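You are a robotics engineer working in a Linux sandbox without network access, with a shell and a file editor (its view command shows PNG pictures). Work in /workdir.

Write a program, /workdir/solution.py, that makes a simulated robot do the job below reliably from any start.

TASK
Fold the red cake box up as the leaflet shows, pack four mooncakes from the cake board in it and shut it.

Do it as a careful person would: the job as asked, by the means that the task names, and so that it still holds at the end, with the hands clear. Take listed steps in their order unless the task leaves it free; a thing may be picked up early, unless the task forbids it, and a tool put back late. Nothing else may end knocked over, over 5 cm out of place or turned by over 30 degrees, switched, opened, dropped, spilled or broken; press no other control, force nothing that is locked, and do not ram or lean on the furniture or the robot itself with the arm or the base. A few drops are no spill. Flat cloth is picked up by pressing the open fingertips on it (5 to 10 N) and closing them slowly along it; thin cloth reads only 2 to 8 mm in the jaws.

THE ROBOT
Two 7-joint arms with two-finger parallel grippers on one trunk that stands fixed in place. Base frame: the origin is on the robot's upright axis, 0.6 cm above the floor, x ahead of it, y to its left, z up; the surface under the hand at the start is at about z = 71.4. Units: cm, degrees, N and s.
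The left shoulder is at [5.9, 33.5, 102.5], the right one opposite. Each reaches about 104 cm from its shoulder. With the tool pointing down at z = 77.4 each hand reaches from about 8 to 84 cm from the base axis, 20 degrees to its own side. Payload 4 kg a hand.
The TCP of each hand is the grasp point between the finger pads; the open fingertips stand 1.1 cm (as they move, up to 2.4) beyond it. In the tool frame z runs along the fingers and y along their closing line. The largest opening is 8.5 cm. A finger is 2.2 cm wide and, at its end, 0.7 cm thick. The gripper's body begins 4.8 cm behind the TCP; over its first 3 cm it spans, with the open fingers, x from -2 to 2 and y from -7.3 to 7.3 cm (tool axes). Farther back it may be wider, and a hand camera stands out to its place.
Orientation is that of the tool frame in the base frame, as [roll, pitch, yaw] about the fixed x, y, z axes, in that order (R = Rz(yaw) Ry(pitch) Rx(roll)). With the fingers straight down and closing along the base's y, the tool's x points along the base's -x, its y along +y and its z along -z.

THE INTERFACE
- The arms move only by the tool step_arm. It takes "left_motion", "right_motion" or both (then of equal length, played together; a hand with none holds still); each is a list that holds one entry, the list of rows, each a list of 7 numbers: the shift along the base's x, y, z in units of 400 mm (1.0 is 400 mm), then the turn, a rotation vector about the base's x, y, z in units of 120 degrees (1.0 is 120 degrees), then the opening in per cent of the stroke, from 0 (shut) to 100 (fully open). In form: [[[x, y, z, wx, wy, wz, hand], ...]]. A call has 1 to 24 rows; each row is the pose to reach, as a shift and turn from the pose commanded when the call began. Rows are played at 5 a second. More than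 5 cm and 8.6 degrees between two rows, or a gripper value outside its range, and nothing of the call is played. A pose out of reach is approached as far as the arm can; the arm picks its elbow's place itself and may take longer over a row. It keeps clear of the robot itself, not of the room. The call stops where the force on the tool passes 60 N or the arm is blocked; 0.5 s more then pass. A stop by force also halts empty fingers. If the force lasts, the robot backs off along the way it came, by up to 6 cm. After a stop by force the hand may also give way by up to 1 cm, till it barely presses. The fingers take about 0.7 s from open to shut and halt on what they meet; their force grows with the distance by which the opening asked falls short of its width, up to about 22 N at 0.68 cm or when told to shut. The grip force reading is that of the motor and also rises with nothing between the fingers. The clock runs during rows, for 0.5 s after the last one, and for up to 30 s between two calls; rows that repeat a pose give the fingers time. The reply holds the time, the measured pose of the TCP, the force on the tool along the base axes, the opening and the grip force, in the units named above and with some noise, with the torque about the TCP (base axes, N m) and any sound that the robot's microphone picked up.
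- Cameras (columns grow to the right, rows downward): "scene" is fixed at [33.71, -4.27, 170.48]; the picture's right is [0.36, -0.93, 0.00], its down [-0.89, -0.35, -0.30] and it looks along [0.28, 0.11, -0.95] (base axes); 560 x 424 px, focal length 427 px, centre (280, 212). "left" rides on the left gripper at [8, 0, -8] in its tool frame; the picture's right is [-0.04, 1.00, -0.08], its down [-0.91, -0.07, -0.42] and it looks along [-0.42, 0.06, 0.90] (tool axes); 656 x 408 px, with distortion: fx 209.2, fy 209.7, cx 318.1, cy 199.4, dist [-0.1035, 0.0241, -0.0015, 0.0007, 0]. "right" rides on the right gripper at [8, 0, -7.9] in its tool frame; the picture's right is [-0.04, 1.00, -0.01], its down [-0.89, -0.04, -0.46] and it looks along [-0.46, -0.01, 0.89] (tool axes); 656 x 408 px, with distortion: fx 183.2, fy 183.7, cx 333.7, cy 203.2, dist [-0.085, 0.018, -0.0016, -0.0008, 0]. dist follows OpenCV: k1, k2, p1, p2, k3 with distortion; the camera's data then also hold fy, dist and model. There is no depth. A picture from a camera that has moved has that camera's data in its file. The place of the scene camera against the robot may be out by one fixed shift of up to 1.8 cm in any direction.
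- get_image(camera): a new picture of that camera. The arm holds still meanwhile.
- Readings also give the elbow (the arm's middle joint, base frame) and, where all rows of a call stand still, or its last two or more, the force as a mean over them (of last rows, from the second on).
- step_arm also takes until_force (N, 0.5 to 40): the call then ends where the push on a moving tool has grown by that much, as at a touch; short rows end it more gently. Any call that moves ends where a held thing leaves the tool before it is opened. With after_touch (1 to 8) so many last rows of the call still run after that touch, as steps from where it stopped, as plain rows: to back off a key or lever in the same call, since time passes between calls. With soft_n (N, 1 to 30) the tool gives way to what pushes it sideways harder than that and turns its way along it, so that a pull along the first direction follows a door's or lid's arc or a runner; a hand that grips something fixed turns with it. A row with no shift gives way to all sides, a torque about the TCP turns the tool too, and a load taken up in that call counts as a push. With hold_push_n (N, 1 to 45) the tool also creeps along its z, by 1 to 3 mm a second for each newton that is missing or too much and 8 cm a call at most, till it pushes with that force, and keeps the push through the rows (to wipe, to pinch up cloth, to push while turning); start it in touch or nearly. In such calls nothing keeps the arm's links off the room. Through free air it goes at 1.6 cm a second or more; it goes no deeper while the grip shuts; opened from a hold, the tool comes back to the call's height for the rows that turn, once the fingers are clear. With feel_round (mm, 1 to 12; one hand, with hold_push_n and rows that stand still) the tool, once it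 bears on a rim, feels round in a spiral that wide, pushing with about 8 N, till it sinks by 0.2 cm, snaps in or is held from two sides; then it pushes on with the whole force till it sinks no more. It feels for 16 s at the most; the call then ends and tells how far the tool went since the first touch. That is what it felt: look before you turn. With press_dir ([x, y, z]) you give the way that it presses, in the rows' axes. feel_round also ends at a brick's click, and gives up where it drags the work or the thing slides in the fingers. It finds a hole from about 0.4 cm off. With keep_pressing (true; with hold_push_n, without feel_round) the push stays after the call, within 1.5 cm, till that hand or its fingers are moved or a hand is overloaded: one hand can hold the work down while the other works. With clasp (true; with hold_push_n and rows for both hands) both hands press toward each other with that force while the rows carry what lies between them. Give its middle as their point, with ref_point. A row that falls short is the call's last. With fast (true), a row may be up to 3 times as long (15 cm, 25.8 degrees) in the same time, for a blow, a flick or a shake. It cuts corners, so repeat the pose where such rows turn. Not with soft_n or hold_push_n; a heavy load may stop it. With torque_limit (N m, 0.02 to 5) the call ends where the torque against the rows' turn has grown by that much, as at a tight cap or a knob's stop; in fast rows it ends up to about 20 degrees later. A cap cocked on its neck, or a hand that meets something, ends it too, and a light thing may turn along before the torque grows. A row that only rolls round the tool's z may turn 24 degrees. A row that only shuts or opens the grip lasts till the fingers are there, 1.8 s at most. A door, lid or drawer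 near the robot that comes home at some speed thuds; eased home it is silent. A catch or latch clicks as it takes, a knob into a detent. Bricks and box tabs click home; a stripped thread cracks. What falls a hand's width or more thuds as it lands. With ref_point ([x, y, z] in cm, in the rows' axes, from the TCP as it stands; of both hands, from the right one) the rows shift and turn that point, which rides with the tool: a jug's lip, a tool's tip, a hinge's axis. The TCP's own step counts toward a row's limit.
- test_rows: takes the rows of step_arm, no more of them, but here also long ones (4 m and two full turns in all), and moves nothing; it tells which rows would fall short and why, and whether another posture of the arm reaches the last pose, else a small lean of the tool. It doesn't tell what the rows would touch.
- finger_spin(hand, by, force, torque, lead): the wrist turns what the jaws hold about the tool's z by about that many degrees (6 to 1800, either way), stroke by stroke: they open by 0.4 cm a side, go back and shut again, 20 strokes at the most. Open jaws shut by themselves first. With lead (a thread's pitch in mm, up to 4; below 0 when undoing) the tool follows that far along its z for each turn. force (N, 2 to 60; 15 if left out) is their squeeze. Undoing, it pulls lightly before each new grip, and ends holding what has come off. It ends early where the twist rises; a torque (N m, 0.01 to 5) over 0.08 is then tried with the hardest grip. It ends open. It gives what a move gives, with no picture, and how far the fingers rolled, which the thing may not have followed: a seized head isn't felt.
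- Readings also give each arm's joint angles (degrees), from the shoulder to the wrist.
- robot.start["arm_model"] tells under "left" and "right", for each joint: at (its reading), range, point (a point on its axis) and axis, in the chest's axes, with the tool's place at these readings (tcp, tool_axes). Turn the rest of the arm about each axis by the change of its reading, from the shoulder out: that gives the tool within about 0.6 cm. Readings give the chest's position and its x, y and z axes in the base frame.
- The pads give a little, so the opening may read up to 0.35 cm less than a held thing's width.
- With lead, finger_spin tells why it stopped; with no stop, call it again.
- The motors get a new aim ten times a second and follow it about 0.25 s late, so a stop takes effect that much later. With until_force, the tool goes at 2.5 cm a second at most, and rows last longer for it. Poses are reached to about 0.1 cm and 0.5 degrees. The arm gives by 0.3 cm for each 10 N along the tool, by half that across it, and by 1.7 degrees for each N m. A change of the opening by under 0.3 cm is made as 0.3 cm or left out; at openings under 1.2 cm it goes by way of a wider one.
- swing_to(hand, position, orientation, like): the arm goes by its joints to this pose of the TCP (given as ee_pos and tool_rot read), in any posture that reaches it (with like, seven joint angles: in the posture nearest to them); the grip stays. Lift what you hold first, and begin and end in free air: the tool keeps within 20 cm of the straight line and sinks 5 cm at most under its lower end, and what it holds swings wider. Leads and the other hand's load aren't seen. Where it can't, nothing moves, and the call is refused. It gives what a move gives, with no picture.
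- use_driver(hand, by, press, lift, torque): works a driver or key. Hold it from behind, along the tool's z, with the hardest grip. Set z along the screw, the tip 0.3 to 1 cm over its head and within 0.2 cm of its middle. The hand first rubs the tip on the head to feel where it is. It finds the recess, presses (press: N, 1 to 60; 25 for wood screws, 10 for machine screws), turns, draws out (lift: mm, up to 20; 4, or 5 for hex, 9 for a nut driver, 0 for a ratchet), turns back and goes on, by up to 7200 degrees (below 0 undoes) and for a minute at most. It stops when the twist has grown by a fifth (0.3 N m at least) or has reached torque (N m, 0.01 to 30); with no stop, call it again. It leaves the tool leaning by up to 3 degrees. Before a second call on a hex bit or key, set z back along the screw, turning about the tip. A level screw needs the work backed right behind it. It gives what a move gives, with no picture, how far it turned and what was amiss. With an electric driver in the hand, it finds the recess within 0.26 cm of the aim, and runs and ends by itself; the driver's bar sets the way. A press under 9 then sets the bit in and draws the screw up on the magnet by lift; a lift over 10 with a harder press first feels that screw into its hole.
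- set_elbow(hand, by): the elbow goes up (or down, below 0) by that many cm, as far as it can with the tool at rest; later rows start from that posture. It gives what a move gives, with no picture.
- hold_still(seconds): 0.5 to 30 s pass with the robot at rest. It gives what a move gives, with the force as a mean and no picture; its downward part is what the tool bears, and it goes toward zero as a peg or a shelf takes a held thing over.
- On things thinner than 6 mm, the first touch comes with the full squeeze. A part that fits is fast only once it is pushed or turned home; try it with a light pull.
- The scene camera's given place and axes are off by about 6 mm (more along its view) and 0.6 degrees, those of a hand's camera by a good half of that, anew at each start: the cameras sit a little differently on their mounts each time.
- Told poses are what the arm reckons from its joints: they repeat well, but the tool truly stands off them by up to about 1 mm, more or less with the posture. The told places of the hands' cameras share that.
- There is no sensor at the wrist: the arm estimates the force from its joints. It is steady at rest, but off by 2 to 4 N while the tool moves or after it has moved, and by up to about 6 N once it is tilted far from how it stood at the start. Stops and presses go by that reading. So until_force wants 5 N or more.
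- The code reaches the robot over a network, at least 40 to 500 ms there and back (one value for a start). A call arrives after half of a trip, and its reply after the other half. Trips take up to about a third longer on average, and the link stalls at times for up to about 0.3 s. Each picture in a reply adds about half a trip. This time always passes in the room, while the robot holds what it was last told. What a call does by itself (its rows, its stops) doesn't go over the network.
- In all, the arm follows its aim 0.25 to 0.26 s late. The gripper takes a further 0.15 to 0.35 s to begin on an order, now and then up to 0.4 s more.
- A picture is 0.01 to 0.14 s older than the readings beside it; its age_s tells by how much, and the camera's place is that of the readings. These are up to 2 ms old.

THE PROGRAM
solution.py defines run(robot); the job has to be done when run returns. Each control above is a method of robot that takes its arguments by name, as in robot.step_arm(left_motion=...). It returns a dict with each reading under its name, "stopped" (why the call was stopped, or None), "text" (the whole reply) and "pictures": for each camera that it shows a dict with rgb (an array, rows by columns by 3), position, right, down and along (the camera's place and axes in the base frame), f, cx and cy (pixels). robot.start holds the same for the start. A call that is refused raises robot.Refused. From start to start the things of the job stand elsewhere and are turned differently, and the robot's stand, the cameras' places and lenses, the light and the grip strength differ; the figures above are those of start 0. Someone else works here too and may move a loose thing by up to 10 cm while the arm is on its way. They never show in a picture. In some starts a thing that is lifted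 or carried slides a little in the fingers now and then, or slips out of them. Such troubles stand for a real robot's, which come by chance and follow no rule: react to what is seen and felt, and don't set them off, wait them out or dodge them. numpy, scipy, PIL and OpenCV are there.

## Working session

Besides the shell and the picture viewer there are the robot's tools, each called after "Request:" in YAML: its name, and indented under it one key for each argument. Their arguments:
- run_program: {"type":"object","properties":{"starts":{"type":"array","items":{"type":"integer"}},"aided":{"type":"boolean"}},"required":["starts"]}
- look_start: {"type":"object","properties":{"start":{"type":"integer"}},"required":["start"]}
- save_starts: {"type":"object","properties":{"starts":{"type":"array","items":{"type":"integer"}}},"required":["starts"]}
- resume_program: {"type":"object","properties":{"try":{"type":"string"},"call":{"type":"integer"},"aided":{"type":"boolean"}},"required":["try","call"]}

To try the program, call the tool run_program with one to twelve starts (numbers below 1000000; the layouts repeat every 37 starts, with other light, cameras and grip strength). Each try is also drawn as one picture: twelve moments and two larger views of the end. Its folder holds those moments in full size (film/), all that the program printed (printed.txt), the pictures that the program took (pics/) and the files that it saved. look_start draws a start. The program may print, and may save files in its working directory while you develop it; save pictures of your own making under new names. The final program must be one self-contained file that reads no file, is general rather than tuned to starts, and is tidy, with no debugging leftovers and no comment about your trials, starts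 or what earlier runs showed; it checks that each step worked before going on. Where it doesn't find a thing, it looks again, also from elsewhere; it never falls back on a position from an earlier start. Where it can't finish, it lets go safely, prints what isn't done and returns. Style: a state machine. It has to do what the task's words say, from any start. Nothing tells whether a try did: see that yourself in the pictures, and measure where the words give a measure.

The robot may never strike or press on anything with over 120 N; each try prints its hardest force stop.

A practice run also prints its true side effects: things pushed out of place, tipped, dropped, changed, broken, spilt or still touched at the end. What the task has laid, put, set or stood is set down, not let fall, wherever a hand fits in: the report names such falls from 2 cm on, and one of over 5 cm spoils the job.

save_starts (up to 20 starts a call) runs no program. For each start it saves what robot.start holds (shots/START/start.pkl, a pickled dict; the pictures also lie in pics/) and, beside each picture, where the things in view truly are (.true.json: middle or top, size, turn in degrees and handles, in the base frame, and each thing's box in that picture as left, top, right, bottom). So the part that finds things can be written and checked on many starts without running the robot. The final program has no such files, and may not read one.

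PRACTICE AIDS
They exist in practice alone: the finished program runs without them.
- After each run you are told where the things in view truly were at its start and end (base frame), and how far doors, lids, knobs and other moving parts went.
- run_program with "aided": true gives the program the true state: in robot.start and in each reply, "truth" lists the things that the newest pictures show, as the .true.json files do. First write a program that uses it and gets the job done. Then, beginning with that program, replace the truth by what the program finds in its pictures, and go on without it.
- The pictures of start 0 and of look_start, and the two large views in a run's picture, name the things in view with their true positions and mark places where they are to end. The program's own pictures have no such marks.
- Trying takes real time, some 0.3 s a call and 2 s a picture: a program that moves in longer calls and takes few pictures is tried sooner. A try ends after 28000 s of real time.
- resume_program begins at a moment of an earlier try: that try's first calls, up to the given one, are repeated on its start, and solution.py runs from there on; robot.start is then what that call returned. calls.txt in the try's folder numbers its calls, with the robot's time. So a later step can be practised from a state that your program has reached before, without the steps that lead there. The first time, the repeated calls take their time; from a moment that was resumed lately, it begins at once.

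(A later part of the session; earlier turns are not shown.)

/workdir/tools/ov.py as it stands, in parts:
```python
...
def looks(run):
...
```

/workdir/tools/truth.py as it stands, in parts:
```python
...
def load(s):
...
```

```bash
cd /workdir && sed -n '/def fold_flap/,/def shut_lid/p' src/p6_lid.py; grep -n "=== 17" runs/082_start107/printed.txt | head -2; sed -n '/=== 17/,$p' runs/082_start107/printed.txt | cut -c1-170 | head -24; echo; sed -n '/=== 17/,/=== 18/p' runs/082_start108/printed.txt | cut -c1-150 | head -24
```

```text
    def fold_flap(self):
        """Draw the lid upright by its flap, grip the flap by its faces and bend it over."""
        arms = self.arms
        self.in_work = {'flap': range(0, 81, 20), 'back': range(15, 66, 10)}
        box = self.hold_floor(RIGHT, (2, 0), self.box.ex)
        slant = leaning(upright(box.ex), -box.ex, 15)

        def hook(angle, gap=8, above=0):
            """The far finger's pad just behind the flap's edge."""
            point = box.point(-1, *((END_Y, above - 1.9) + 23 * polar(angle)))
            rotation = arms.in_reach(LEFT, point - gap / 2 * box.ey, slant, box.ex)
            return Pose(point + rotation[:, 1] * gap / 2, rotation, gap)

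        def face(angle, fold, gap=0, radius=1.4):
            point = (END_Y, CARD / 2) + (WALL + LID) * polar(angle) + radius * polar(angle + fold)
            point += max(gap - CARD, 0) / 2 * polar(angle + fold + 90)
            return Pose(box.point(-1, *point), turn(box.ex, angle + fold - 90) @ slant, gap)

        start = box['back'] + 0.8 * box['lid'] - 8
        arms.travel(LEFT, hook(start, above=13).shifted(-12 * box.ex - 8 * box.ey), hook(start, above=11))
        arms.move(LEFT, *(hook(a, np.interp(a, [50, 86], [8, 3])) for a in np.linspace(start, 86, 11)), step=2)
        for gap in (2, 1, 0):
            arms.move(LEFT, face(87, 3, gap), dwell=2)
        require(0.1 < arms.opening(LEFT) < 0.6, 'the flap is not between the fingers')
        arms.move(LEFT, *(face(np.interp(f, [3, 70, 92], [87, 35, 32]), f) for f in np.linspace(9, 92, 15)), step=2)
        arms.move(LEFT, *(face(*step) for step in np.linspace((34, 85), (48, 52), 5)), step=2)
        arms.move(LEFT, face(48, 52, 2), dwell=4)
        arms.move(LEFT, face(48, 52, 2, 8), face(48, 52, 2, 8).shifted(-14 * box.ex - 8 * box.ey), step=2)
        self.lift_off(RIGHT)
        require(self.inspect({'flap': 45})['flap'] > 20, 'the flap is not folded')

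    def shut_lid(self):
293:=== 17 fold the flap (after call 309)
306:=== 17 fold the flap (after call 321)
=== 17 fold the flap (after call 309)
      .[310] l [-20.1  -0.7  17. ] give [-0.04 -0.02 -0.01] gap 0.0 73.6 # q [-26  35 -49  99  30  60 147] el [ 27  44 137]
      .[311] r [ 1.9 -0.1 12.1] give [-0.07 -0.05  0.06] gap 0.0 73.4 # q [  2  53 -51  88  28  40 128] el [ 39 -33 128]
 [312] look l [ 50.5   8.7 -88.9] err [0.03 0.02] -0.2 ag [0.57 0.57 0.59] ba=26/-2 LBE=91/79 
      .[313] r [1.8 0.1 1.6] give [-0.15  0.04  0.61] gap 0.0 73.4 # q [  5  61 -44  91  34  28 126] el [ 43 -30 123]
      .[314] r [1.8 0.1 1.5] give [-0.21  0.06  0.5 ] gap 0.0 73.6 # q [  6  61 -44  91  34  28 126] el [ 42 -30 123]
Setback at "fold the flap": something is in the way of the right hand
      .[315] l [-20.2  -0.6  25.5] give [-0.07 -0.04 -0.02] gap 0.0 73.1 # q [-29  29 -53  90  24  73 152] el [ 23  43 140]
      .[316] r [ 5.2 -0.  16.3] give [ 0.06 -0.07 -0.6 ] gap 0.0 73.7 # q [ -3  48 -55  88  25  46 130] el [ 37 -36 131]
      .[317] l [-20.   -0.7  17. ] give [ 0.03 -0.03 -0.  ] gap 0.0 73.5 # q [-26  35 -49  99  30  60 147] el [ 27  44 137]
      .[318] r [20.1 -1.5 16.5] give [ 0.11 -0.07 -0.5 ] gap 0.0 73.4 # q [ -2  40 -47  90  31  64 128] el [ 33 -34 135]
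      .[319] r [19.9 -1.3 17. ] give [-0.04  0.02 -0.05] gap 0.0 73.6 # q [ -1  40 -46  90  31  64 127] el [ 32 -34 135]
 [321] look lr [ 50.5   8.6 -88.9] err [-0.09  0.1 ] -0.4 ag [0.65 0.74 0.65 0.74] ba=27/nan fl=40/nan LBE=91/79 
=== 17 fold the flap (after call 321)
      .[322] l [-20.   -0.6  17. ] give [ 0.   -0.02  0.04] gap 0.0 73.1 # q [-26  35 -49  99  30  60 147] el [ 27  44 137]
      .[323] r [ 2.  -0.  11.9] give [-0.   -0.03 -0.09] gap 0.0 73.1 # q [  2  53 -52  88  29  40 127] el [ 39 -33 128]
 [324] look l [ 50.3   8.6 -89.2] err [-0.06 -0.11] -0.7 ag [0.62 0.62] ba=27/-0 LBE=91/79 
      .[325] r [1.9 0.1 1.5] give [-0.17  0.06  0.52] gap 0.0 73.9 # q [  6  61 -44  92  35  27 124] el [ 42 -30 123]
      .[326] r [1.8 0.  1.5] give [-0.19  0.03  0.51] gap 0.0 73.7 # q [  5  61 -44  91  35  28 124] el [ 43 -30 123]
Setback at "fold the flap": something is in the way of the right hand
      .[327] l [-20.   -0.5  25.6] give [0.   0.01 0.04] gap 0.0 73.0 # q [-29  29 -53  90  24  73 152] el [ 23  43 139]
      .[328] r [ 5.3 -0.1 16.4] give [ 0.22 -0.05 -0.59] gap 0.0 73.1 # q [ -4  48 -56  89  26  45 129] el [ 37 -36 131]
      .[329] l [-20.   -0.7  17. ] give [-0.02  0.01 -0.01] gap 0.0 73.3 # q [-26  35 -49  99  30  60 147] el [ 27  44 137]
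      .[330] r [20.1 -1.4 16.4] give [ 0.19 -0.08 -0.58] gap 0.0 73.7 # q [ -3  41 -48  90  32  64 127] el [ 33 -35 135]

=== 17 fold the flap (after call 309)
      .[310] l [-19.8  -2.5  16.9] give [ 0.05 -0.04 -0.08] gap 0.0 71.5 # q [-59  37 -61 102  36  63 165] el [ 18  55 136]
      .[311] r [ 2.  0. 12.] give [-0.04  0.02  0.01] gap 0.0 71.2 # q [ 29  56 -41  70  26  43 110] el [ 36 -17 127]
 [312] look l [ 46.4  27.  -93.9] err [-0.07  0.15] 0.5 ag [0.94]  
      .[313] r [2.  0.1 1.1] give [-0.02  0.07  0.06] gap 0.0 71.7 # q [ 31  64 -36  74  31  31 109] el [ 39 -14 121]
      .[314] r [1.5 0.3 0.7] give [-0.5   0.23  2.18] gap 0.0 71.9 # q [ 32  65 -35  72  31  32 109] el [ 39 -13 121]
 [315] look l [ 46.4  27.  -93.9] err [-0.1   0.17] 0.4 ag [0.95]  
      .[316] l [-0.9 25.9 16.3] give [ 0.07 -0.08 -0.03] gap 8.01 0.0 # q [-11  62 -34  39  15  83  85] el [ 42  40 122]
      .[318] l [-0.9  8.2 21. ] give [ 0.07 -0.09 -0.03] gap 3.04 0.3 # q [-28  36 -42  85   9  66  83] el [ 27  45 137]
      .[319] l [-0.9  8.3 21.1] give [ 0.08 -0.05  0.  ] gap 1.96 0.6 # q [-28  36 -42  84   9  66  83] el [ 27  45 137]
      .[320] l [-0.9  8.8 21.1] give [ 0.05 -0.04  0.03] gap 0.97 0.1 # q [-28  37 -42  83   9  67  83] el [ 28  45 136]
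      .[321] l [-0.9  9.2 21.1] give [ 0.05 -0.04 -0.02] gap 0.33 84.0 # q [-28  37 -42  83  10  67  83] el [ 28  45 136]
      .[322] l [-0.9 23.9 11.7] give [ 0.12 -0.05  0.03] gap 0.29 84.5 # q [-26  46 -36  99  22  10  85] el [ 32  47 132]
      .[323] l [-1.  20.9 16.1] give [ 0.04 -0.09  0.06] gap 0.29 84.3 # q [-22  48 -39  73  15  57  84] el [ 34  45 131]
      .[324] l [-0.9 20.1 15.9] give [ 0.11 -0.05 -0.01] gap 2.0 0.2 # q [-22  47 -39  75  15  56  84] el [ 34  45 131]
      .[325] l [-14.9  11.   22.5] give [ 0.06 -0.08  0.01] gap 2.0 0.1 # q [-45  38 -44  81  10  64 100] el [ 23  52 136]
      .[326] r [2.  0.  0.8] give [-0.01  0.05 -0.05] gap 0.0 71.4 # q [ 31  64 -36  73  31  31 109] el [ 39 -14 121]
      .[327] r [ 2.1  0.  12.1] give [0.02 0.01 0.06] gap 0.0 71.0 # q [ 29  56 -41  70  27  43 110] el [ 36 -17 127]
      .[328] l [-19.8  -2.4  17. ] give [ 0.08 -0.03 -0.02] gap 0.0 71.8 # q [-59  37 -62 102  37  64 165] el [ 18  55 136]
      .[329] r [20.   0.5 17. ] give [0.02 0.08 0.03] gap 0.0 71.8 # q [ 26  46 -39  72  28  72 115] el [ 33 -20 132]
 [331] look lr [ 45.8  26.4 -93.6] err [-0.04 -0.13] 0.5 ag [0.75 0.9  0.74 0.91] ba=32/nan fl=0/nan 
Setback at "fold the flap": the flap is not folded
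      .[332] l [-20.5  -1.8  25.4] give [ 0.01 -0.05 -0.01] gap 0.0 71.3 # q [-65  36 -75  93  36  78 165] el [ 16  55 137]
      .[333] r [19.3  1.  25.6] give [-0.01  0.06  0.05] gap 0.0 72.1 # q [ 27  42 -40  62  26  84 118] el [ 31 -21 134]
```

View /workdir/runs/082_start107/film.png

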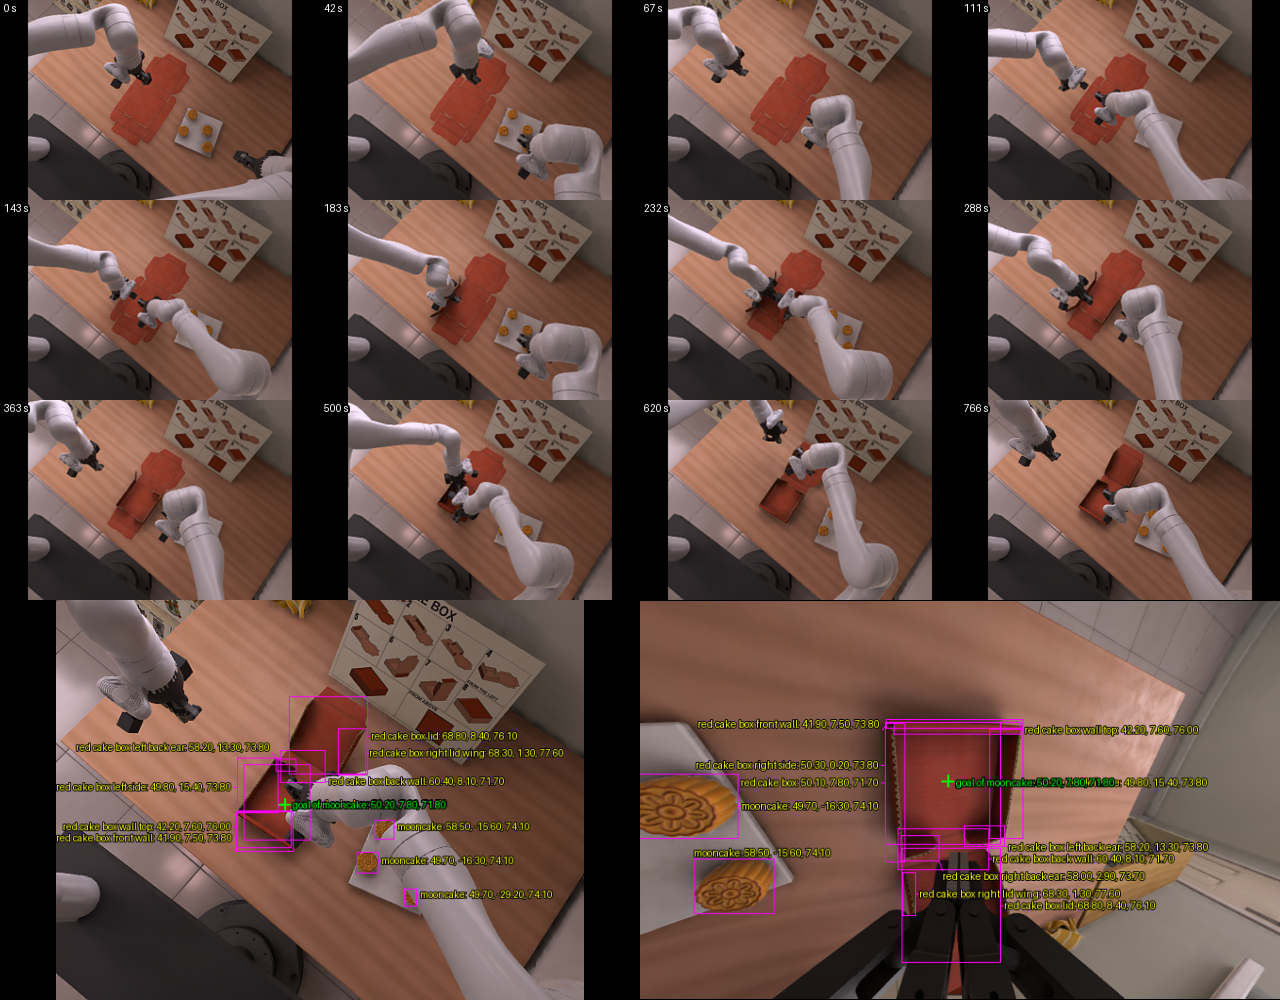

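```bash
cd /workdir && sed -n '/=== 14/,/=== 17/p' runs/082_start107/printed.txt | sed 's/ # q.*//' | cut -c1-150 | head -60; sed -n 1,118p src/p5_job.py
```

```text
=== 14 raise the lid (after call 256)
      .[257] l [-20.   -0.4  17. ] give [0.03 0.08 0.04] gap 0.0 73.5
      .[258] r [ 2.4 -7.8 10.9] give [-0.05 -0.   -0.13] gap 3.01 0.0
 [259] look l [ 50.7   9.  -89. ] err [-0.01 -0.16] -0.8 ag [0.78 0.77] LBE=91/77 
      .[260] r [ 2.5 -7.8  0.9] give [-0.02  0.04 -0.1 ] gap 3.01 0.0
      .[261] r [ 2.5 -7.8  1. ] give [-0.02  0.03 -0.05] gap 0.91 93.1
 [262] look l [ 50.9   8.8 -89.4] err [0.03 0.2 ] -0.5 ag [0.74 0.8 ] LBE=91/77 
      .[263] l [-14.9  19.1   8.1] give [0.08 0.06 0.1 ] gap 0.0 73.4
      .[264] r [ 2.5 -8.2  1.1] give [-0.02  0.03 -0.05] gap 0.91 92.8
      .[265] l [-8.4 19.   7. ] give [0.07 0.04 0.04] gap 0.0 74.2
      .[266] r [ 2.5 -7.7  1. ] give [-0.06  0.06  0.38] gap 0.91 92.8
      .[267] l [-8.6 10.1 14.2] give [ 0.08 -0.01  0.14] gap 0.0 73.5
      .[269] l [-14.9  21.1   6.1] give [ 0.07 -0.03  0.05] gap 0.0 73.9
      .[270] r [ 2.5 -7.8  0.7] give [-0.04 -0.01 -0.1 ] gap 2.96 0.0
      .[271] r [ 2.4 -7.8  3.1] give [-0.06 -0.05 -0.06] gap 2.96 0.1
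      .[272] r [ 2.5 -7.8 12. ] give [-0.02  0.04  0.03] gap 2.96 0.0
      .[273] l [-19.9  -0.7  17.1] give [0.07 0.06 0.05] gap 0.0 73.6
      .[274] r [19.9 -1.2 16.9] give [-0.03  0.03 -0.09] gap 0.0 74.0
 [276] look lr [ 51.1   8.9 -90.1] err [-0.08  0.14] -0.5 ag [0.61 0.68 0.61 0.68] ba=33/nan LBE=91/79 
=== 15 fold the left wing in (after call 276)
      .[277] r [20.  -1.  16.9] give [ 0.   -0.02 -0.07] gap 0.0 73.9
      .[278] l [-14.9  20.5   8.4] give [ 0.17 -0.02  0.03] gap 0.0 73.7
 [279] look r [ 51.1   9.2 -90.6] err [-0.37  0.13] -0.9 ag [0.75 0.75] ba=33/0 li=0/45 LBE=91/79 
      .[280] l [-9.4 20.5  0.9] give [-0.   -0.02  0.04] gap 0.0 73.8
      .[281] r [-0.1 16.3  9.8] give [-0.06  0.03 -0.1 ] gap 0.0 73.9
      .[283] r [-0.2 20.6  0.9] give [-0.21  0.44  2.35] gap 0.0 74.2
      .[284] l [-5.9 21.2  0.8] give [-0.09  0.17  0.61] gap 0.0 82.7
      .[286] l [-15.5  21.    8.6] give [ 0.02 -0.02  0.01] gap 0.0 73.4
      .[287] r [-0.  16.2 14.8] give [-0.02 -0.04 -0.03] gap 0.0 73.4
      .[288] l [-20.   -1.1  17.1] give [0.02 0.05 0.07] gap 0.0 73.6
      .[289] r [20.1 -0.8 17. ] give [ 0.08 -0.03 -0.03] gap 0.0 73.5
 [291] look lr [ 50.9   8.3 -87.2] err [-0.1   0.17] 0.3 ag [0.66 0.73 0.64 0.75] ba=24/nan LBE=91/79 LW=100/nan 
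=== 16 fold the right wing in (after call 291)
      .[292] l [-19.9   0.   17.1] give [0.08 0.06 0.07] gap 0.0 73.6
      .[293] r [15.1 20.4  8.4] give [-0.06 -0.1   0.07] gap 0.0 74.0
 [294] look l [ 50.5   8.1 -86.5] err [ 0.   -0.26] 0.9 ag [0.85] ba=24/-2 li=0/33 LBE=91/79 
      .[295] r [ 9.4 20.6  1.1] give [-0.    0.11  0.27] gap 0.0 73.6
      .[296] r [ 9.3 20.6  1.2] give [-0.06  0.1   0.27] gap 0.0 73.6
      .[297] l [ 0.1 17.5  8.7] give [0.13 0.04 0.13] gap 0.0 73.5
      .[298] l [-0.  17.5  8.6] give [-0.04  0.05 -0.01] gap 0.0 73.4
      .[300] l [ 0.1 20.4  0.3] give [0.04 0.26 1.8 ] gap 0.0 73.9
      .[301] r [ 6.  20.9  1.2] give [0.39 0.1  1.  ] gap 0.0 83.0
      .[303] r [15.2 20.6  8.3] give [-0.06 -0.15 -0.36] gap 0.0 74.0
      .[304] l [-0.1 17.4 13.5] give [-0.09 -0.03 -0.04] gap 0.0 73.3
      .[305] l [-20.1   0.2  17. ] give [-0.05 -0.01 -0.05] gap 0.0 73.8
      .[306] r [19.9 -2.3 16.7] give [ 0.02 -0.09 -0.34] gap 0.0 73.7
      .[307] r [19.8 -2.2 17. ] give [-0.05  0.04  0.04] gap 0.0 72.8
 [309] look lr [ 50.6   8.8 -89. ] err [-0.02  0.15] -0.1 ag [0.67 0.72 0.67 0.72] ba=26/nan LBE=91/79 RW=104/nan 
=== 17 fold the flap (after call 309)
# ----------------------------------------------------------------------------------- the job

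TABLE_GUESS = 71.4
TRIES = 5
AGAIN, DONE = 'again', 'done'
LOCKED = {'front': 90, 'rim': 87, 'inner': 93, 'left side': 91, 'right side': 91,
          'left front ear': 90, 'right front ear': 90}


def behind_panel(radius, angle):
    """The point on the outer face of a panel, folded up by angle, at radius from its hinge."""
    return (0, CARD / 2) + radius * polar(angle) - CARD / 2 * polar(angle + 90)


def out_of_the_way(hand, away):
    """The rotation of a hand that holds the box down and leans away from the work."""
    camera_side = max(np.cross(Z, away), np.cross(away, Z), key=lambda v: v @ heading(180 - 65 * SIGN[hand]))
    return leaning(upright(camera_side), away, 25)


class Workplace:
    """What all the states share: the arms, the cameras, the box as last seen, and common moves."""

    def __init__(self, robot):
        self.robot = robot
        self.arms = Arms(robot)
        self.mounts = {hand: np.zeros(6) for hand in OTHER}
        self.red_levels = dict.fromkeys(OTHER, 0.55)
        self.box = None
        self.table = None
        self.in_work = {}       # the creases being folded, with the angles that they may have
        self.loose = set()      # the creases that were folded and that nothing holds

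    # -- looking

    def view(self, hand):
        view = View(self.robot.get_image(camera=hand)['pictures'][hand], self.mounts[hand])
        view.set_red_level(self.red_levels[hand])
        return view

    def look(self, *hands, folds=None):
        """Find the box anew. folds names creases that were just worked, with angles to try."""
        views = [self.view(hand) for hand in hands]
        folds = folds or {}
        doubts = {**POSE_DOUBT, **dict.fromkeys(sorted(self.loose), 3), **dict.fromkeys(folds, 6)}

        def fitted(box):
            box = refine(views, search_folds(views, box, folds), doubts)[0]
            return np.mean([view.agreement(box) for view in views]), box

        quality, box = fitted(self.box)
        for good_enough, *search in ((0.85, 13, 32, 1), (0.6, 30, 180, 2)):
            if quality < good_enough:
                quality, box = max((quality, box), fitted(search_pose(views[0], self.box, *search)), key=first)
        require(quality > 0.5, 'the box does not look as it should')
        self.box = self.box.changed({name: box[name] for name in (*POSE_DOUBT, *folds)})
        return self.box

    def inspect(self, expected=()):
        """Look at the box and the creases in work from both sides, with the hands off it."""
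        self.box = self.box.changed(expected)
        self.stand_by(LEFT, RIGHT)
        self.look(LEFT, RIGHT, folds=self.in_work)
        self.loose |= set(self.in_work)
        return self.box

    # -- moving

    def park(self, hand):
        y, azimuth = (-26, 180) if hand == RIGHT else (np.clip(self.box['y'] + 30, 34, 54), 200)
        self.arms.travel(hand, Pose(vec(46, y, TABLE_GUESS + 26), upright(heading(azimuth))))

    def untangle(self):
        """Bring each arm in front of its shoulder, with its elbow out."""
        for hand in sorted(OTHER, key=lambda h: SIGN[h] * self.arms.aim[h].tip[1]):
            self.arms.swing(hand, Pose(vec(48, -SIGN[hand] * 26, TABLE_GUESS + 32), upright(-X)))

    def stand_by(self, *hands):
        """Bring hands to their waiting places, from which they see each wall at different slants."""
        for hand in hands:
            ahead = 9 * self.box.ex[0] ** 2 if hand == RIGHT else 0
            spot = self.box.origin + (ahead - 1, -SIGN[hand] * 20, 17)
            self.arms.travel(hand, self.arms.reaching(hand, spot, upright(-X)))

    def outward(self, hand):
        return SIGN[hand] * self.box.ex

    def approach(self, hand, target):
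        """Bring a hand to the pose target() by the box, while the other hand watches the box."""
        for _ in range(TRIES):
            self.stand_by(OTHER[hand])
            self.arms.travel(hand, target())
            before = self.box.pose
            if np.all(abs(self.look(OTHER[hand]).pose - before) < (1.5, 1.5, 5)):
                return self.box
        raise Setback('the box does not stay in its place')

    def hold(self, hand, spot, rotation, press, side=0):
        """Pin the box to the table: press the fingertips on a spot, aiming press cm under it."""
        def above(height):
            return self.arms.reaching(hand, self.box.point(*spot) + height * Z, self.box.axes @ slant, side)

        slant = self.box.axes.T @ rotation
        self.approach(hand, lambda: above(12 - spot[2]))
        self.arms.travel(hand, above(11 - spot[2]), above(0.7), step=1.5)
        self.arms.move(hand, above(-press), step=0.6)
        require(self.arms.give(hand)[2] > press - 0.5, 'the box is not under the fingers')
        return self.look(OTHER[hand])

    def hold_floor(self, hand, spot, away):
        return self.hold(hand, (*spot, CARD), out_of_the_way(hand, away), 1.8)

    def lift_off(self, hand):
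        aim = self.arms.aim[hand]
        self.arms.move(hand, aim.shifted(2.4 * Z), step=0.8)
        clear = self.arms.reaching(hand, vec(*aim.tip[:2], self.box['z'] + 12), aim.rotation)
        self.arms.move(hand, clear._replace(gap=aim.gap), step=2)
```

```bash
cd /workdir && sed -n '1,/def fold_flap/p' src/p6_lid.py; sed -n '/def shut_lid/,$p' src/p6_lid.py; sed -n '/^def fit/,$p' src/p1_vision.py | head -75
```

```text
class Lid(Workplace):
    """The states that raise the lid, fold its wings and flap, and shut it: pictures 6 to 8."""

    def from_the_left(self, point, roll=0):
        """A rotation that lays the left hand's fingers low, so that they get under the lid."""
        ex = self.box.ex
        return self.arms.in_reach(LEFT, point, turn(ex, -roll) @ leaning(upright(ex), -ex, 55), Z)

    def raise_lid(self):
        """Tip the tray by its front wall, put a finger under the lifted lid and push that upright."""
        arms = self.arms
        self.in_work = {'back': range(0, 61, 10)}

        def pinch(z, gap=0, tilt=0):
            foot, tipped = self.box.point(2.5, -8.3, 0), turn(self.box.ex, tilt)
            rotation = arms.in_reach(RIGHT, foot, upright(-self.box.ex), self.box.ey)
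            return Pose(foot + tipped @ (0.5 * self.box.ey + z * Z), tipped @ rotation, gap)

        def low(x, y, z):
            return Pose(box.point(x, y, z), self.from_the_left(box.point(x, y, z)))

        def arc(angle, x=-8.7):
            below = np.interp(angle, [35, 90], [2.6, 1.4])
            return low(x, *((END_Y, CARD / 2) + 14 * polar(angle) + below * polar(angle - 90)))

        self.approach(RIGHT, lambda: pinch(11, 3))
        arms.travel(RIGHT, pinch(9, 3), pinch(1, 3), step=1.5)
        arms.move(RIGHT, pinch(1), dwell=4)
        require(0.6 < arms.opening(RIGHT) < 1.3, 'the front wall is not between the fingers')
        box = self.look(LEFT)
        arms.travel(LEFT, low(-15, 19, 8))
        arms.move(RIGHT, *(pinch(1, tilt=tilt) for tilt in range(3, 22, 3)))
        arms.travel(LEFT, low(-8.5, 19, 7), step=2)
        arms.move(RIGHT, *(pinch(1, tilt=tilt) for tilt in range(18, -1, -2)), pinch(0.6))
        arms.move(LEFT, *map(arc, range(39, 89, 7)), step=1.5)
        arms.wait(3)
        arms.move(LEFT, *map(arc, (75, 60, 45, 35)), arc(35, -15), step=2)
        arms.move(RIGHT, pinch(0.8, 3), dwell=3)
        self.lift_off(RIGHT)
        require(self.inspect({'back': 35})['back'] > 20, 'the lid is not up')

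    def fold_wing(self, hand):
        """Put a finger under the wing, press the lid down beside it and fold the wing over."""
        arms, holder, name = self.arms, OTHER[hand], hand + ' wing'
        self.in_work = {name: range(0, 101, 20), 'back': range(15, 56, 10)}
        slid = np.zeros(3)

        def at(u, z, lean=35):
            outward = self.outward(hand)
            rotation = leaning(upright(-outward), outward, lean)
            point = self.box.point(0, 20.5, z) + (WING_X + u) * outward + slid
            return arms.reaching(hand, point, rotation, 1, rotation[:, 0])

        def arc(angle):
            radius = np.interp(angle, [50, 90, 150], [1.9, 2.4, 2.7])
            return at(*behind_panel(radius, angle), np.interp(angle, [60, 110], [35, 20]))

        def press(angle, height=1):
            point = box.point(0, *((END_Y, height) + 12 * polar(angle)))
            away = unit(self.outward(holder) + 0.7 * unit((arms.shoulders[holder] - point) * (1, 1, 0)))
            return arms.reaching(holder, point, out_of_the_way(holder, away))

        box = self.approach(hand, lambda: at(7, 9))
        top = box['back'] + 15
        arms.travel(hand, at(7, 8), at(6, 3), at(1.3, 1.5), step=2)
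        arms.travel(holder, press(top, 6), press(top))
        arms.move(holder, *map(press, np.linspace(top, 0, 11)), press(0, -1.5), step=0.8)
        slid = (arms.measured(holder).tip - press(0).tip) * (1, 1, 0)
        arms.move(hand, *map(arc, range(55, 176, 8)), step=0.7)
        arms.wait(4)
        arms.move(hand, *map(arc, (140, 115, 90, 70)), at(7, 9, 20), step=1.5)
        arms.move(holder, *map(press, np.linspace(0, top, 11)), press(top, 6), step=1.1)
        require(self.inspect({name: 90})[name] > 65, f'the {name} is not folded in')

    def fold_flap(self):
    def shut_lid(self):
        """Bring the lid down with the left hand, while the right one tucks the flap in."""
        arms = self.arms
        self.in_work = {'back': range(30, 91, 15), 'lid': range(0, 91, 10), 'flap': (45, 90)}
        slant = leaning(upright(-self.box.ey), self.box.ex, 15)
        box = self.hold(RIGHT, (-2, -7.9, 4.6), leaning(slant, -self.box.ey, 20), 0.8, -1)
        pinned = arms.aim[RIGHT]

        def sweep(angle, x=-4):
            """One finger leads the lid; as that comes down, the other one backs the back wall."""
            wall = np.interp(angle, [0, 48, 90, 125, 140, 180, 183], [0, 48, 80, 85, 90, 90, 92])
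            lead = (END_Y + np.interp(angle, [110, 150], [0.55, 0]), 0) + WALL * polar(wall) + behind_panel(7.3, angle)
            lead += 4 * (polar(min(angle, 90)) - (0, 1))
            gap = np.interp(angle, [40, 110], [0, STROKE])
            roll = np.interp(angle, [100, 120, 150], [35, 55, 34] if box['lid'] > 25 else [0, 14, 34])
            if angle > 150:
                along, down = 8.7 - lead[0], lead[1] - 3
                gap, roll = np.hypot(along, down), np.degrees(np.arctan2(down, along))
            point = box.point(x, *(lead + gap / 2 * polar(-roll)))
            return Pose.by_corner(point, self.from_the_left(point, roll), -1, gap)

        def tuck(angle, droop, radius):
            """The finger's side against the flap, which droops from the lid's edge by this angle."""
            point = (END_Y + 0.2, WALL) + LID * polar(angle) + behind_panel(radius, 180 + droop)
            return arms.reaching(RIGHT, box.point(-3, *point), leaning(slant, -box.ey, 5), -1)

        start = np.clip(box['back'] + box['lid'] - 16, 16, 140)
        arms.travel(LEFT, sweep(start, -13).shifted(7 * Z), sweep(start, -12))
        arms.move(LEFT, sweep(start, -6), *map(sweep, np.arange(start + 5, 130, 10)), step=1.5)
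        arms.move(LEFT, sweep(140), sweep(152), step=0.7)
        require(arms.give(LEFT)[2] < 1.2, 'the wings do not go in')
        arms.move(RIGHT, pinned.shifted(1.6 * Z), pinned.shifted(2.7 * Z - 1.6 * box.ey), step=0.5)
        arms.move(RIGHT, pinned.shifted(5 * Z - 4 * box.ey), tuck(152, 15, 6), tuck(152, 20, 4.4))
        arms.move(RIGHT, *(tuck(152, droop, 4.2) for droop in range(30, 71, 10)), step=0.5)
        for angle, *flap in ((156, 88, 3.8), (162, 100, 3.2), (168, 104, 2.5)):
            arms.move_both({LEFT: sweep(angle), RIGHT: tuck(angle, *flap)}, 4)
        arms.move(LEFT, sweep(174), step=0.4)
        require(arms.give(LEFT)[2] < 1.2, 'the lid does not go down')
        arms.move(RIGHT, pinned.shifted(1.7 * Z - 1.1 * box.ey), pinned.shifted(5 * Z - 4 * box.ey), step=0.5)
        arms.move(LEFT, sweep(180), sweep(181), step=0.4, dwell=3)
        arms.move(LEFT, sweep(181).shifted(3 * Z), step=0.5)
        arms.move(LEFT, sweep(181).shifted(10 * Z), step=2)
        self.lift_off(RIGHT)
        arms.wait(5)
        box = self.inspect({'back': 90, 'lid': 90, 'flap': 90})
        require(box['back'] + box['lid'] > 174 and box['flap'] > 65, 'the lid is not shut')
```

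```bash
cd /workdir && grep -E "^ *(311|313|314|325|326) " runs/082_start107/calls.txt | cut -c1-400; grep -E "mounts|=== [1-4] " runs/082_start107/printed.txt | cut -c1-330; grep "look" runs/082_start107/printed.txt | sed 's/.*err/err/' | cut -c1-60 | sed -n '1~4p' | head -16; for r in 082_start100 082_start101 082_start104 082_start82 082_start85 082_start86 082_start97 082_start98; do sed -n '/=== 17/,/=== 18/p' runs/$r/printed.txt | sed -n '5,6p' | cut -c1-130; done
```

```text
311 675.0 s step_arm
313 679.0 s step_arm
314 680.0 s step_arm
325 697.6 s step_arm
326 698.6 s step_arm
=== 1 feel the table (after call 6)
=== 2 map the table (after call 10)
   mounts {'left': array([ 0.23,  0.  ,  0.29,  0.24, -0.18,  0.29]), 'right': array([ 0.13, -0.41,  0.16, -0.13, -0.03,  0.05])} {'left': np.float32(0.41675487), 'right': np.float32(0.5249896)} z 71.47 None edge (array([ 1.  , -0.07]), np.float64(27.220091472209667))
=== 3 fold one side up (after call 26)
=== 3 fold one side up (after call 55)
=== 4 turn the box to the hands (after call 78)
err [ 0.32 -0.47] -0.2 ag [0.98]  
err [-0.05  0.05] -0.1 ag [0.99 0.98] LS=8/5 LFE=-1/-0 LBE=1
err [ 0.04 -0.04] -0.4 ag [0.98]  
err [-0.07  0.04] 0.1 ag [0.93 0.84] RS=88/91 RFE=-34/-38 RB
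err [-0.32  0.1 ] 0.3 ag [0.94] RBE=-28/-38 
err [0.07 0.01] -0.4 ag [0.88]  
err [-0.03  0.03] 0.0 ag [0.89 0.78 0.89 0.78] LS=85/90 LBE=
err [-0.17  0.79] 0.6 ag [0.83 0.83]  
err [0.03 0.2 ] -0.5 ag [0.74 0.8 ] LBE=91/77 
err [ 0.   -0.26] 0.9 ag [0.85] ba=24/-2 li=0/33 LBE=91/79 
err [-0.06 -0.11] -0.7 ag [0.62 0.62] ba=27/-0 LBE=91/79 
err [-0.07 -0.05] -0.8 ag [0.65 0.65] ba=27/-0 LBE=91/79 
      .[316] r [1.9 0.1 1.2] give [-0.08  0.08  0.21] gap 0.0 18.5 # q [ 11  58 -40  95  27  24 131] el [ 41 -27 125]
      .[317] r [1.9 0.1 1.2] give [-0.08  0.08  0.19] gap 0.0 19.1 # q [ 11  58 -40  95  27  24 131] el [ 41 -27 125]
      .[280] r [2. 0. 1.] give [-0.02  0.04  0.03] gap 0.0 34.1 # q [ 10  60 -43  93  37  25 118] el [ 42 -27 124]
      .[281] r [1.6 0.2 0.7] give [-0.47  0.21  2.21] gap 0.0 34.2 # q [ 12  60 -42  92  37  26 116] el [ 41 -26 124]
      .[341] r [1.9 0.  1.1] give [-0.05  0.05  0.09] gap 0.0 22.6 # q [  0  60 -39  90  19  29 146] el [ 42 -34 124]
      .[342] r [1.8 0.3 0.7] give [-0.27  0.23  2.27] gap 0.0 22.6 # q [  3  60 -36  90  20  29 144] el [ 42 -32 124]
      .[308] r [2. 0. 1.] give [0.03 0.04 0.05] gap 0.0 76.9 # q [ 20  63 -37  82  28  27 121] el [ 41 -21 122]
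      .[309] r [1.6 0.3 0.7] give [-0.45  0.28  2.19] gap 0.0 76.3 # q [ 22  63 -36  81  28  28 120] el [ 41 -19 122]
      .[310] r [1.9 0.  1.1] give [-0.15  0.    0.12] gap 0.0 36.4 # q [ 33  64 -35  71  29  32 109] el [ 38 -13 121]
      .[311] r [2.  0.  1.1] give [0.02 0.04 0.1 ] gap 0.0 35.7 # q [ 33  64 -34  72  29  31 109] el [ 38 -13 121]
      .[299] r [ 2.  -0.1  1. ] give [-0.02 -0.06  0.04] gap 0.0 70.2 # q [ 12  55 -34  98  16  21 136] el [ 40 -27 127]
      .[300] r [1.7 0.1 0.6] give [-0.41  0.11  2.13] gap 0.0 69.9 # q [ 15  54 -32  96  17  22 134] el [ 39 -25 127]
      .[282] r [ 2.1 -0.   1.1] give [ 0.11 -0.03  0.15] gap 0.0 45.1 # q [ 19  64 -41  80  36  30 113] el [ 42 -21 121]
      .[283] r [2.  0.  1.1] give [0.01 0.02 0.11] gap 0.0 44.9 # q [ 19  64 -41  80  36  30 112] el [ 42 -21 121]
      .[282] r [ 2.  -0.1  1.1] give [ 0.01 -0.08  0.13] gap 0.0 20.0 # q [ 19  64 -42  81  33  32 122] el [ 42 -22 121]
      .[283] r [1.7 0.3 0.9] give [-0.4   0.24  2.4 ] gap 0.0 19.6 # q [ 20  64 -41  79  33  33 121] el [ 42 -21 121]
```

```bash
cd /workdir && python3 tools/ov.py 082_start107 256 276 309; grep -n "def \|^class" src/p1_vision.py src/p0_base.py | cut -c1-110
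```

```text
src/p1_vision.py:3:class View:
src/p1_vision.py:6:    def __init__(self, picture, mount):
src/p1_vision.py:21:    def set_mount(self, mount):
src/p1_vision.py:26:    def set_red_level(self, level):
src/p1_vision.py:31:    def project(self, points):
src/p1_vision.py:41:    def aimed_at(self, height):
src/p1_vision.py:45:    def colours(self, image, points, outside=np.nan):
src/p1_vision.py:50:    def silhouette(self, box):
src/p1_vision.py:56:    def outline(self, box):
src/p1_vision.py:67:    def match_edges(self, box, span):
src/p1_vision.py:86:    def misfit(self, box, match):
src/p1_vision.py:91:    def agreement(self, box):
src/p1_vision.py:97:def sample(image, pixels, outside=0.0, order=1):
src/p1_vision.py:101:def search_pose(view, box, shift, twist, step):
src/p1_vision.py:123:def search_folds(views, box, ranges):
src/p1_vision.py:125:    def merit(angles):
src/p1_vision.py:133:def refine(views, box, doubts, mount=None, spans=(14, 8, 4, 3)):
src/p1_vision.py:143:    def unpack(offsets):
src/p1_vision.py:150:    def residuals(offsets, matches):
src/p1_vision.py:171:def learn_red_level(view, box):
src/p1_vision.py:181:def find_blank(view, table_z):
src/p0_base.py:29:class Setback(Exception):
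src/p0_base.py:33:def require(condition, complaint):
src/p0_base.py:40:def vec(*values):
src/p0_base.py:44:def unit(v):
src/p0_base.py:48:def polar(angle):
src/p0_base.py:52:def turn(axis, angle):
src/p0_base.py:56:def wrap(angle):
src/p0_base.py:60:def placed(points, poses):
src/p0_base.py:68:def lattice(*axes):
src/p0_base.py:72:def along_outline(corners, spacing):
src/p0_base.py:91:def cut_pattern():
src/p0_base.py:93:    def both_sides(*half):
src/p0_base.py:109:        def part(parent, hinge, axis, *corners):
src/p0_base.py:128:class Box:
src/p0_base.py:131:    def __init__(self, **state):
src/p0_base.py:138:    def __getitem__(self, key):
src/p0_base.py:141:    def changed(self, changes):
src/p0_base.py:144:    def moved_to(self, pose):
src/p0_base.py:147:    def point(self, x, y, z):
src/p0_base.py:150:    def panel_frames(self):
src/p0_base.py:160:    def rims(self, eye):
```

View /workdir/v/a.png

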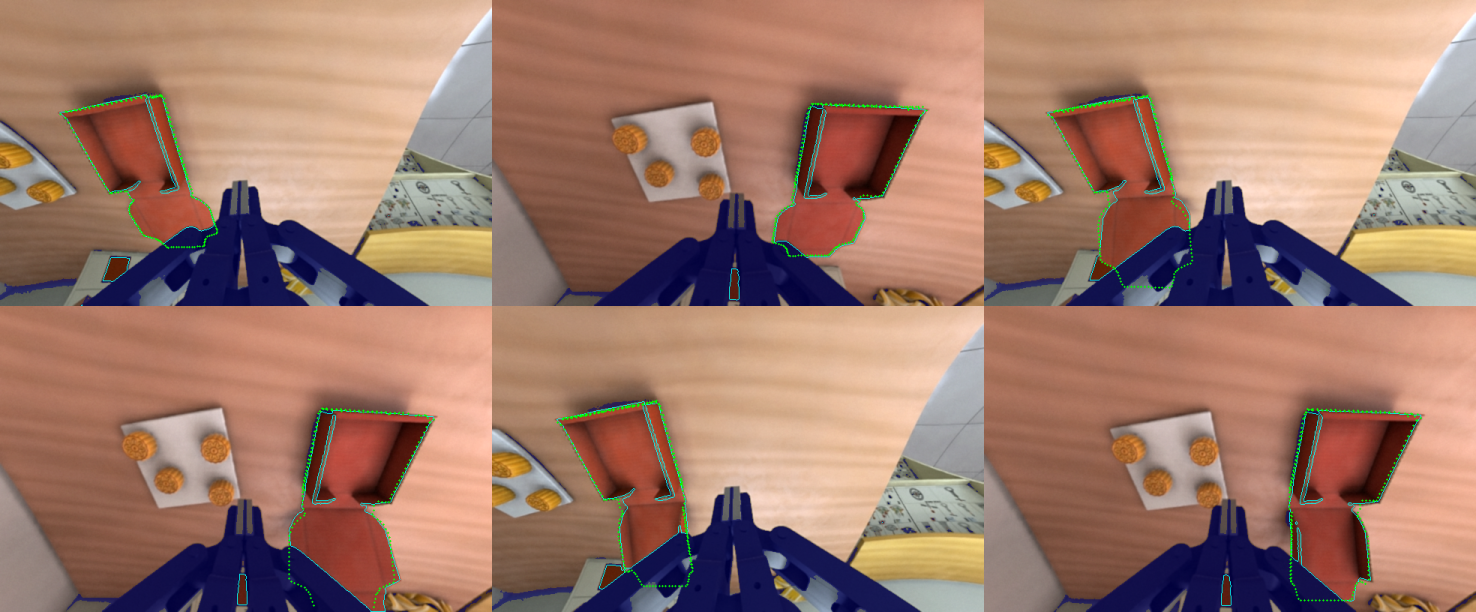

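```bash
cd /workdir && cat > /tmp/ears.py <<'EOF'
import pickle,glob,sys,re,numpy as np
exec(''.join(open(f).read() for f in sorted(glob.glob('/workdir/src/p[0-8]_*.py'))))
for d in sorted(sum((glob.glob(f'/workdir/runs/{r}_*') for r in sys.argv[1:]),[])):
    try: L=pickle.load(open(d+'/looks.pkl','rb'))
    except Exception: continue
    S=[(int(b),int(a)) for a,b in re.findall(r'=== (\d+) .*after call (\d+)',open(d+'/printed.txt').read())]
    out=d[14:]
    for name in 'right back ear','left back ear':
        last=None; out+='  |'
        for l in L:
            a=l.get('ang',{}).get(name); st=max([s for n,s in S if n<l['n']] or [0])
            if a is not None and a>30 and st<=15 and (last is None or abs(a-last)>1.5): out+=' %d:%.0f'%(st,a); last=a
    print(out)
EOF
python3 /tmp/ears.py 082 071 062; sed -n '/    def fold_ear/,$p' src/p5_job.py
```

```text
062_start0  | 7:91  | 9:91 14:89
062_start10  | 7:91  | 9:91
062_start11  | 7:90  | 9:90 12:87
062_start12  | 7:90  | 9:90 12:83
062_start2  | 7:90  | 9:91
062_start25  | 7:91  | 9:89
062_start29  | 7:90  | 9:91
062_start3  | 7:91  | 9:90
062_start35  | 7:93  | 9:91
062_start4  | 7:91  | 9:92
062_start5  |  |
062_start7  | 7:91  | 9:91
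071_start43  | 7:90  | 9:92 12:89
071_start45  | 7:91  | 9:91
071_start5  | 7:91  | 9:91
071_start50  | 7:91  | 9:90
071_start51  | 7:91  | 9:90
071_start52  | 7:90  | 9:90
071_start54  | 7:90  | 9:91
071_start55  | 7:91  | 9:91
071_start56  |  |
071_start57  | 7:90  | 9:88
071_start58  | 7:91  | 9:90
071_start59  | 7:91  | 9:92
082_start100  | 7:93  | 9:90
082_start101  | 7:91  | 9:90
082_start104  | 7:90  | 9:90
082_start107  | 7:92  | 9:90 12:79 12:77
082_start108  | 7:92  | 9:91
082_start82  | 7:90  | 9:92
082_start85  | 7:91  | 9:92
082_start86  | 7:90  | 9:91
082_start97  | 7:92  | 9:91
082_start98  | 7:92  | 9:91
    def fold_ear(self, hand, end):
        arms, name, wall = self.arms, f'{hand} {end} ear', hand + ' side'
        sign = 1 if end == 'back' else -1
        self.in_work = {name: range(-30, 91, 15), wall: range(60, 91, 10)}
        box = self.hold_floor(OTHER[hand], (0, -4 * sign), -self.outward(hand))

        def at(u, v, z):
            """The finger's middle, 1.5 cm up from its tip, u outside the wall and v beyond its end."""
            point = box.point(SIGN[hand] * (SIDE_X + u), sign * (EAR_Y + v), z)
            rotation = arms.in_reach(hand, point, upright(-box.ey), box.ex)
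            return Pose(point + 1.5 * rotation[:, 2], rotation)

        def arc(angle, z=2.7):
            return at(*(3.9 * polar(90 + angle) + 1.3 * polar(angle)), z)

        arms.travel(hand, arc(-60, 8.5))
        arms.travel(hand, arc(-60), step=1.5)
        arms.move(hand, *map(arc, range(-48, 161, 8)))
        arms.wait(3)
        arms.move(hand, *map(arc, (135, 110, 90, 70, 60)), arc(60, 8.5), at(3.8, -4, 8.5))
        arms.move(hand, at(3.8, -4, 4), at(1.15, -4, 4), step=1, dwell=3)
        arms.move(hand, at(3.8, -4, 4), at(6, -4, 10), step=1.5)
        self.lift_off(OTHER[hand])
        box = self.inspect({name: 90, wall: 90})
        require(box[name] > 55 and box[wall] > 75, f'the {name} is not folded in')

    def hold_for_front(self):
        return self.hold_floor(LEFT, (-1.2, 1.6), unit(self.box.ey - self.box.ex))

    def fold_front(self):
        """Curl the front's three creases, then push the front wall upright."""
        arms = self.arms
        self.in_work = {'front': range(0, 71, 10), 'inner': range(0, 61, 15)}
        box = self.hold_for_front()

        def at(u, z, lean=0):
            rotation = leaning(upright(-box.ey), -box.ey, lean)
            return arms.reaching(RIGHT, box.point(0, -END_Y - u, z), rotation, -1, box.ey)

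        def curl(angle):
            point = (0, 0.1) + WALL * polar(angle) + 0.7 * polar(2 * angle) + 2.7 * polar(3 * angle + 12)
            return at(*point, min(20, angle * 1.5))

        def push(angle):
            return at(*(3.4 * polar(angle)), np.interp(angle, [15, 30, 55, 85], [20, 30, 25, 0]))

        arms.travel(RIGHT, at(10, 12).shifted(14 * box.ex))
        if box['front'] + box['inner'] < 15:
            self.prise_up(RIGHT, box.point(0, -12.9, 0), -box.ey, 4.2, upright(-box.ey), 56, 0.9)
        else:
            arms.travel(RIGHT, at(10, 10), at(10, 0.4), step=2)
        arms.move(RIGHT, at(8.5, 0.3), *map(curl, range(0, 41, 2)), step=0.7)
        arms.wait(2)
        arms.move(RIGHT, curl(30), curl(20), at(9, 3, 10), at(8, 0.6, 10), step=1)
        arms.move(RIGHT, at(6, 0.7, 15), at(4.7, 0.8, 18), *map(push, range(18, 99, 8)), step=0.7)
        arms.wait(3)
        arms.move(RIGHT, at(4, 3), at(6, 5), at(6, 12), at(6, 14).shifted(14 * box.ex))
        self.lift_off(LEFT)
        require(self.inspect({'front': 45, 'rim': 3, 'inner': 45})['front'] > 33, 'the front wall is not up')

    def roll_inner_wall(self):
        """Draw the inner wall over the ears, pinch it upright and press on it till its tabs click."""
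        arms = self.arms
        if self.box['front'] < 33:
            self.fold_front()
        self.in_work = {'front': range(20, 91, 10), 'rim': (3, 30, 87), 'inner': (45, 70, 93)}
        box = self.hold_for_front()

        def astride(y, z, lean, squeeze=0):
            """The inner fingertip at y, z and the outer finger against the front wall or its top."""
            point = box.point(2.3, y, z + 0.3)
            slant = leaning(leaning(upright(-box.ex), box.ex, 22), box.ey, lean)
            rotation = arms.in_reach(RIGHT, point, slant, box.ex)
            _, inward, up = rotation[:, 1] @ box.axes
            span = 4.4 if z > 5 else (y + 8.3) / inward if up > 0 else (y + 8.3) * inward + (z - 4.5) * up
            return Pose(point - rotation[:, 1] * span / 2, rotation, span - squeeze)

        def pinch(*places):
            for place in places:
                arms.move(RIGHT, astride(*place), step=0.3, dwell=2)

        def on_rim(z, y=-7.7, x=-4.7):
            return Pose(box.point(x, y, z), leaning(upright(box.ey), -box.ex, 42))

        arms.travel(RIGHT, astride(-14.5, 14, -10).shifted(12 * box.ex), astride(-14.5, 11, -20))
        ceiling = np.interp(box['rim'] + box['inner'], [55, 85], [7.1, 5.4])
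        over_the_top = ((-14.5, 6, -20), (-11, 6.6, -20), (-8.5, 7.1, -25), (-7, 7.1, -30),
                        (-6.1, 6.6, -30), (-5.6, 6, -30), (-5.2, 5.4, -30))
        arms.move(RIGHT, *(astride(y, min(z, ceiling), lean) for y, z, lean in over_the_top), step=1)
        pinch((-5, 4.8, -25), (-5.2, 3.9, -20), (-5.7, 3, -10), (-6.3, 2.4, 0), (-6.5, 2.3, 18), (-6.6, 2.2, 36, 0.3),
              (-7, 2, 36, 0.7), (-7.1, 1.9, 18, 0.3), (-7.35, 1.5, 0))
        if arms.opening(RIGHT) > 1.5 or box['front'] > 80:
            # The tabs have run aground short of their slots: take the wall lower down and lift it.
            pinch((-5.3, 2.5, 0), (-5.3, 1, 0), (-6, 1, 0), (-6.6, 1.3, 0), (-7.35, 1.7, 0), (-7.35, 1.9, 0, 0.9))
        require(0.6 < arms.opening(RIGHT) < 1.7, 'the inner wall jams')
        self.lift_off(LEFT)
        arms.travel(LEFT, on_rim(11, x=-7), on_rim(6), step=2)
        for _ in range(3):
            arms.move(LEFT, on_rim(arms.measured(LEFT).tip[2] - box['z'] - 1.7, -7.2), step=0.4, dwell=3)
        arms.move(RIGHT, astride(-7.35, 1.8, 0, -2), dwell=4)
        arms.move(RIGHT, *(arms.aim[RIGHT].shifted(x * box.ex + z * Z) for x, z in ((3, 7), (12, 12))), step=3)
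        self.lift_off(LEFT)
        box = self.inspect(LOCKED)
        require(arms.clicks and box['front'] > 80, 'the inner wall has not locked')
        self.box = box.changed(LOCKED)
        self.loose -= set(LOCKED)
```

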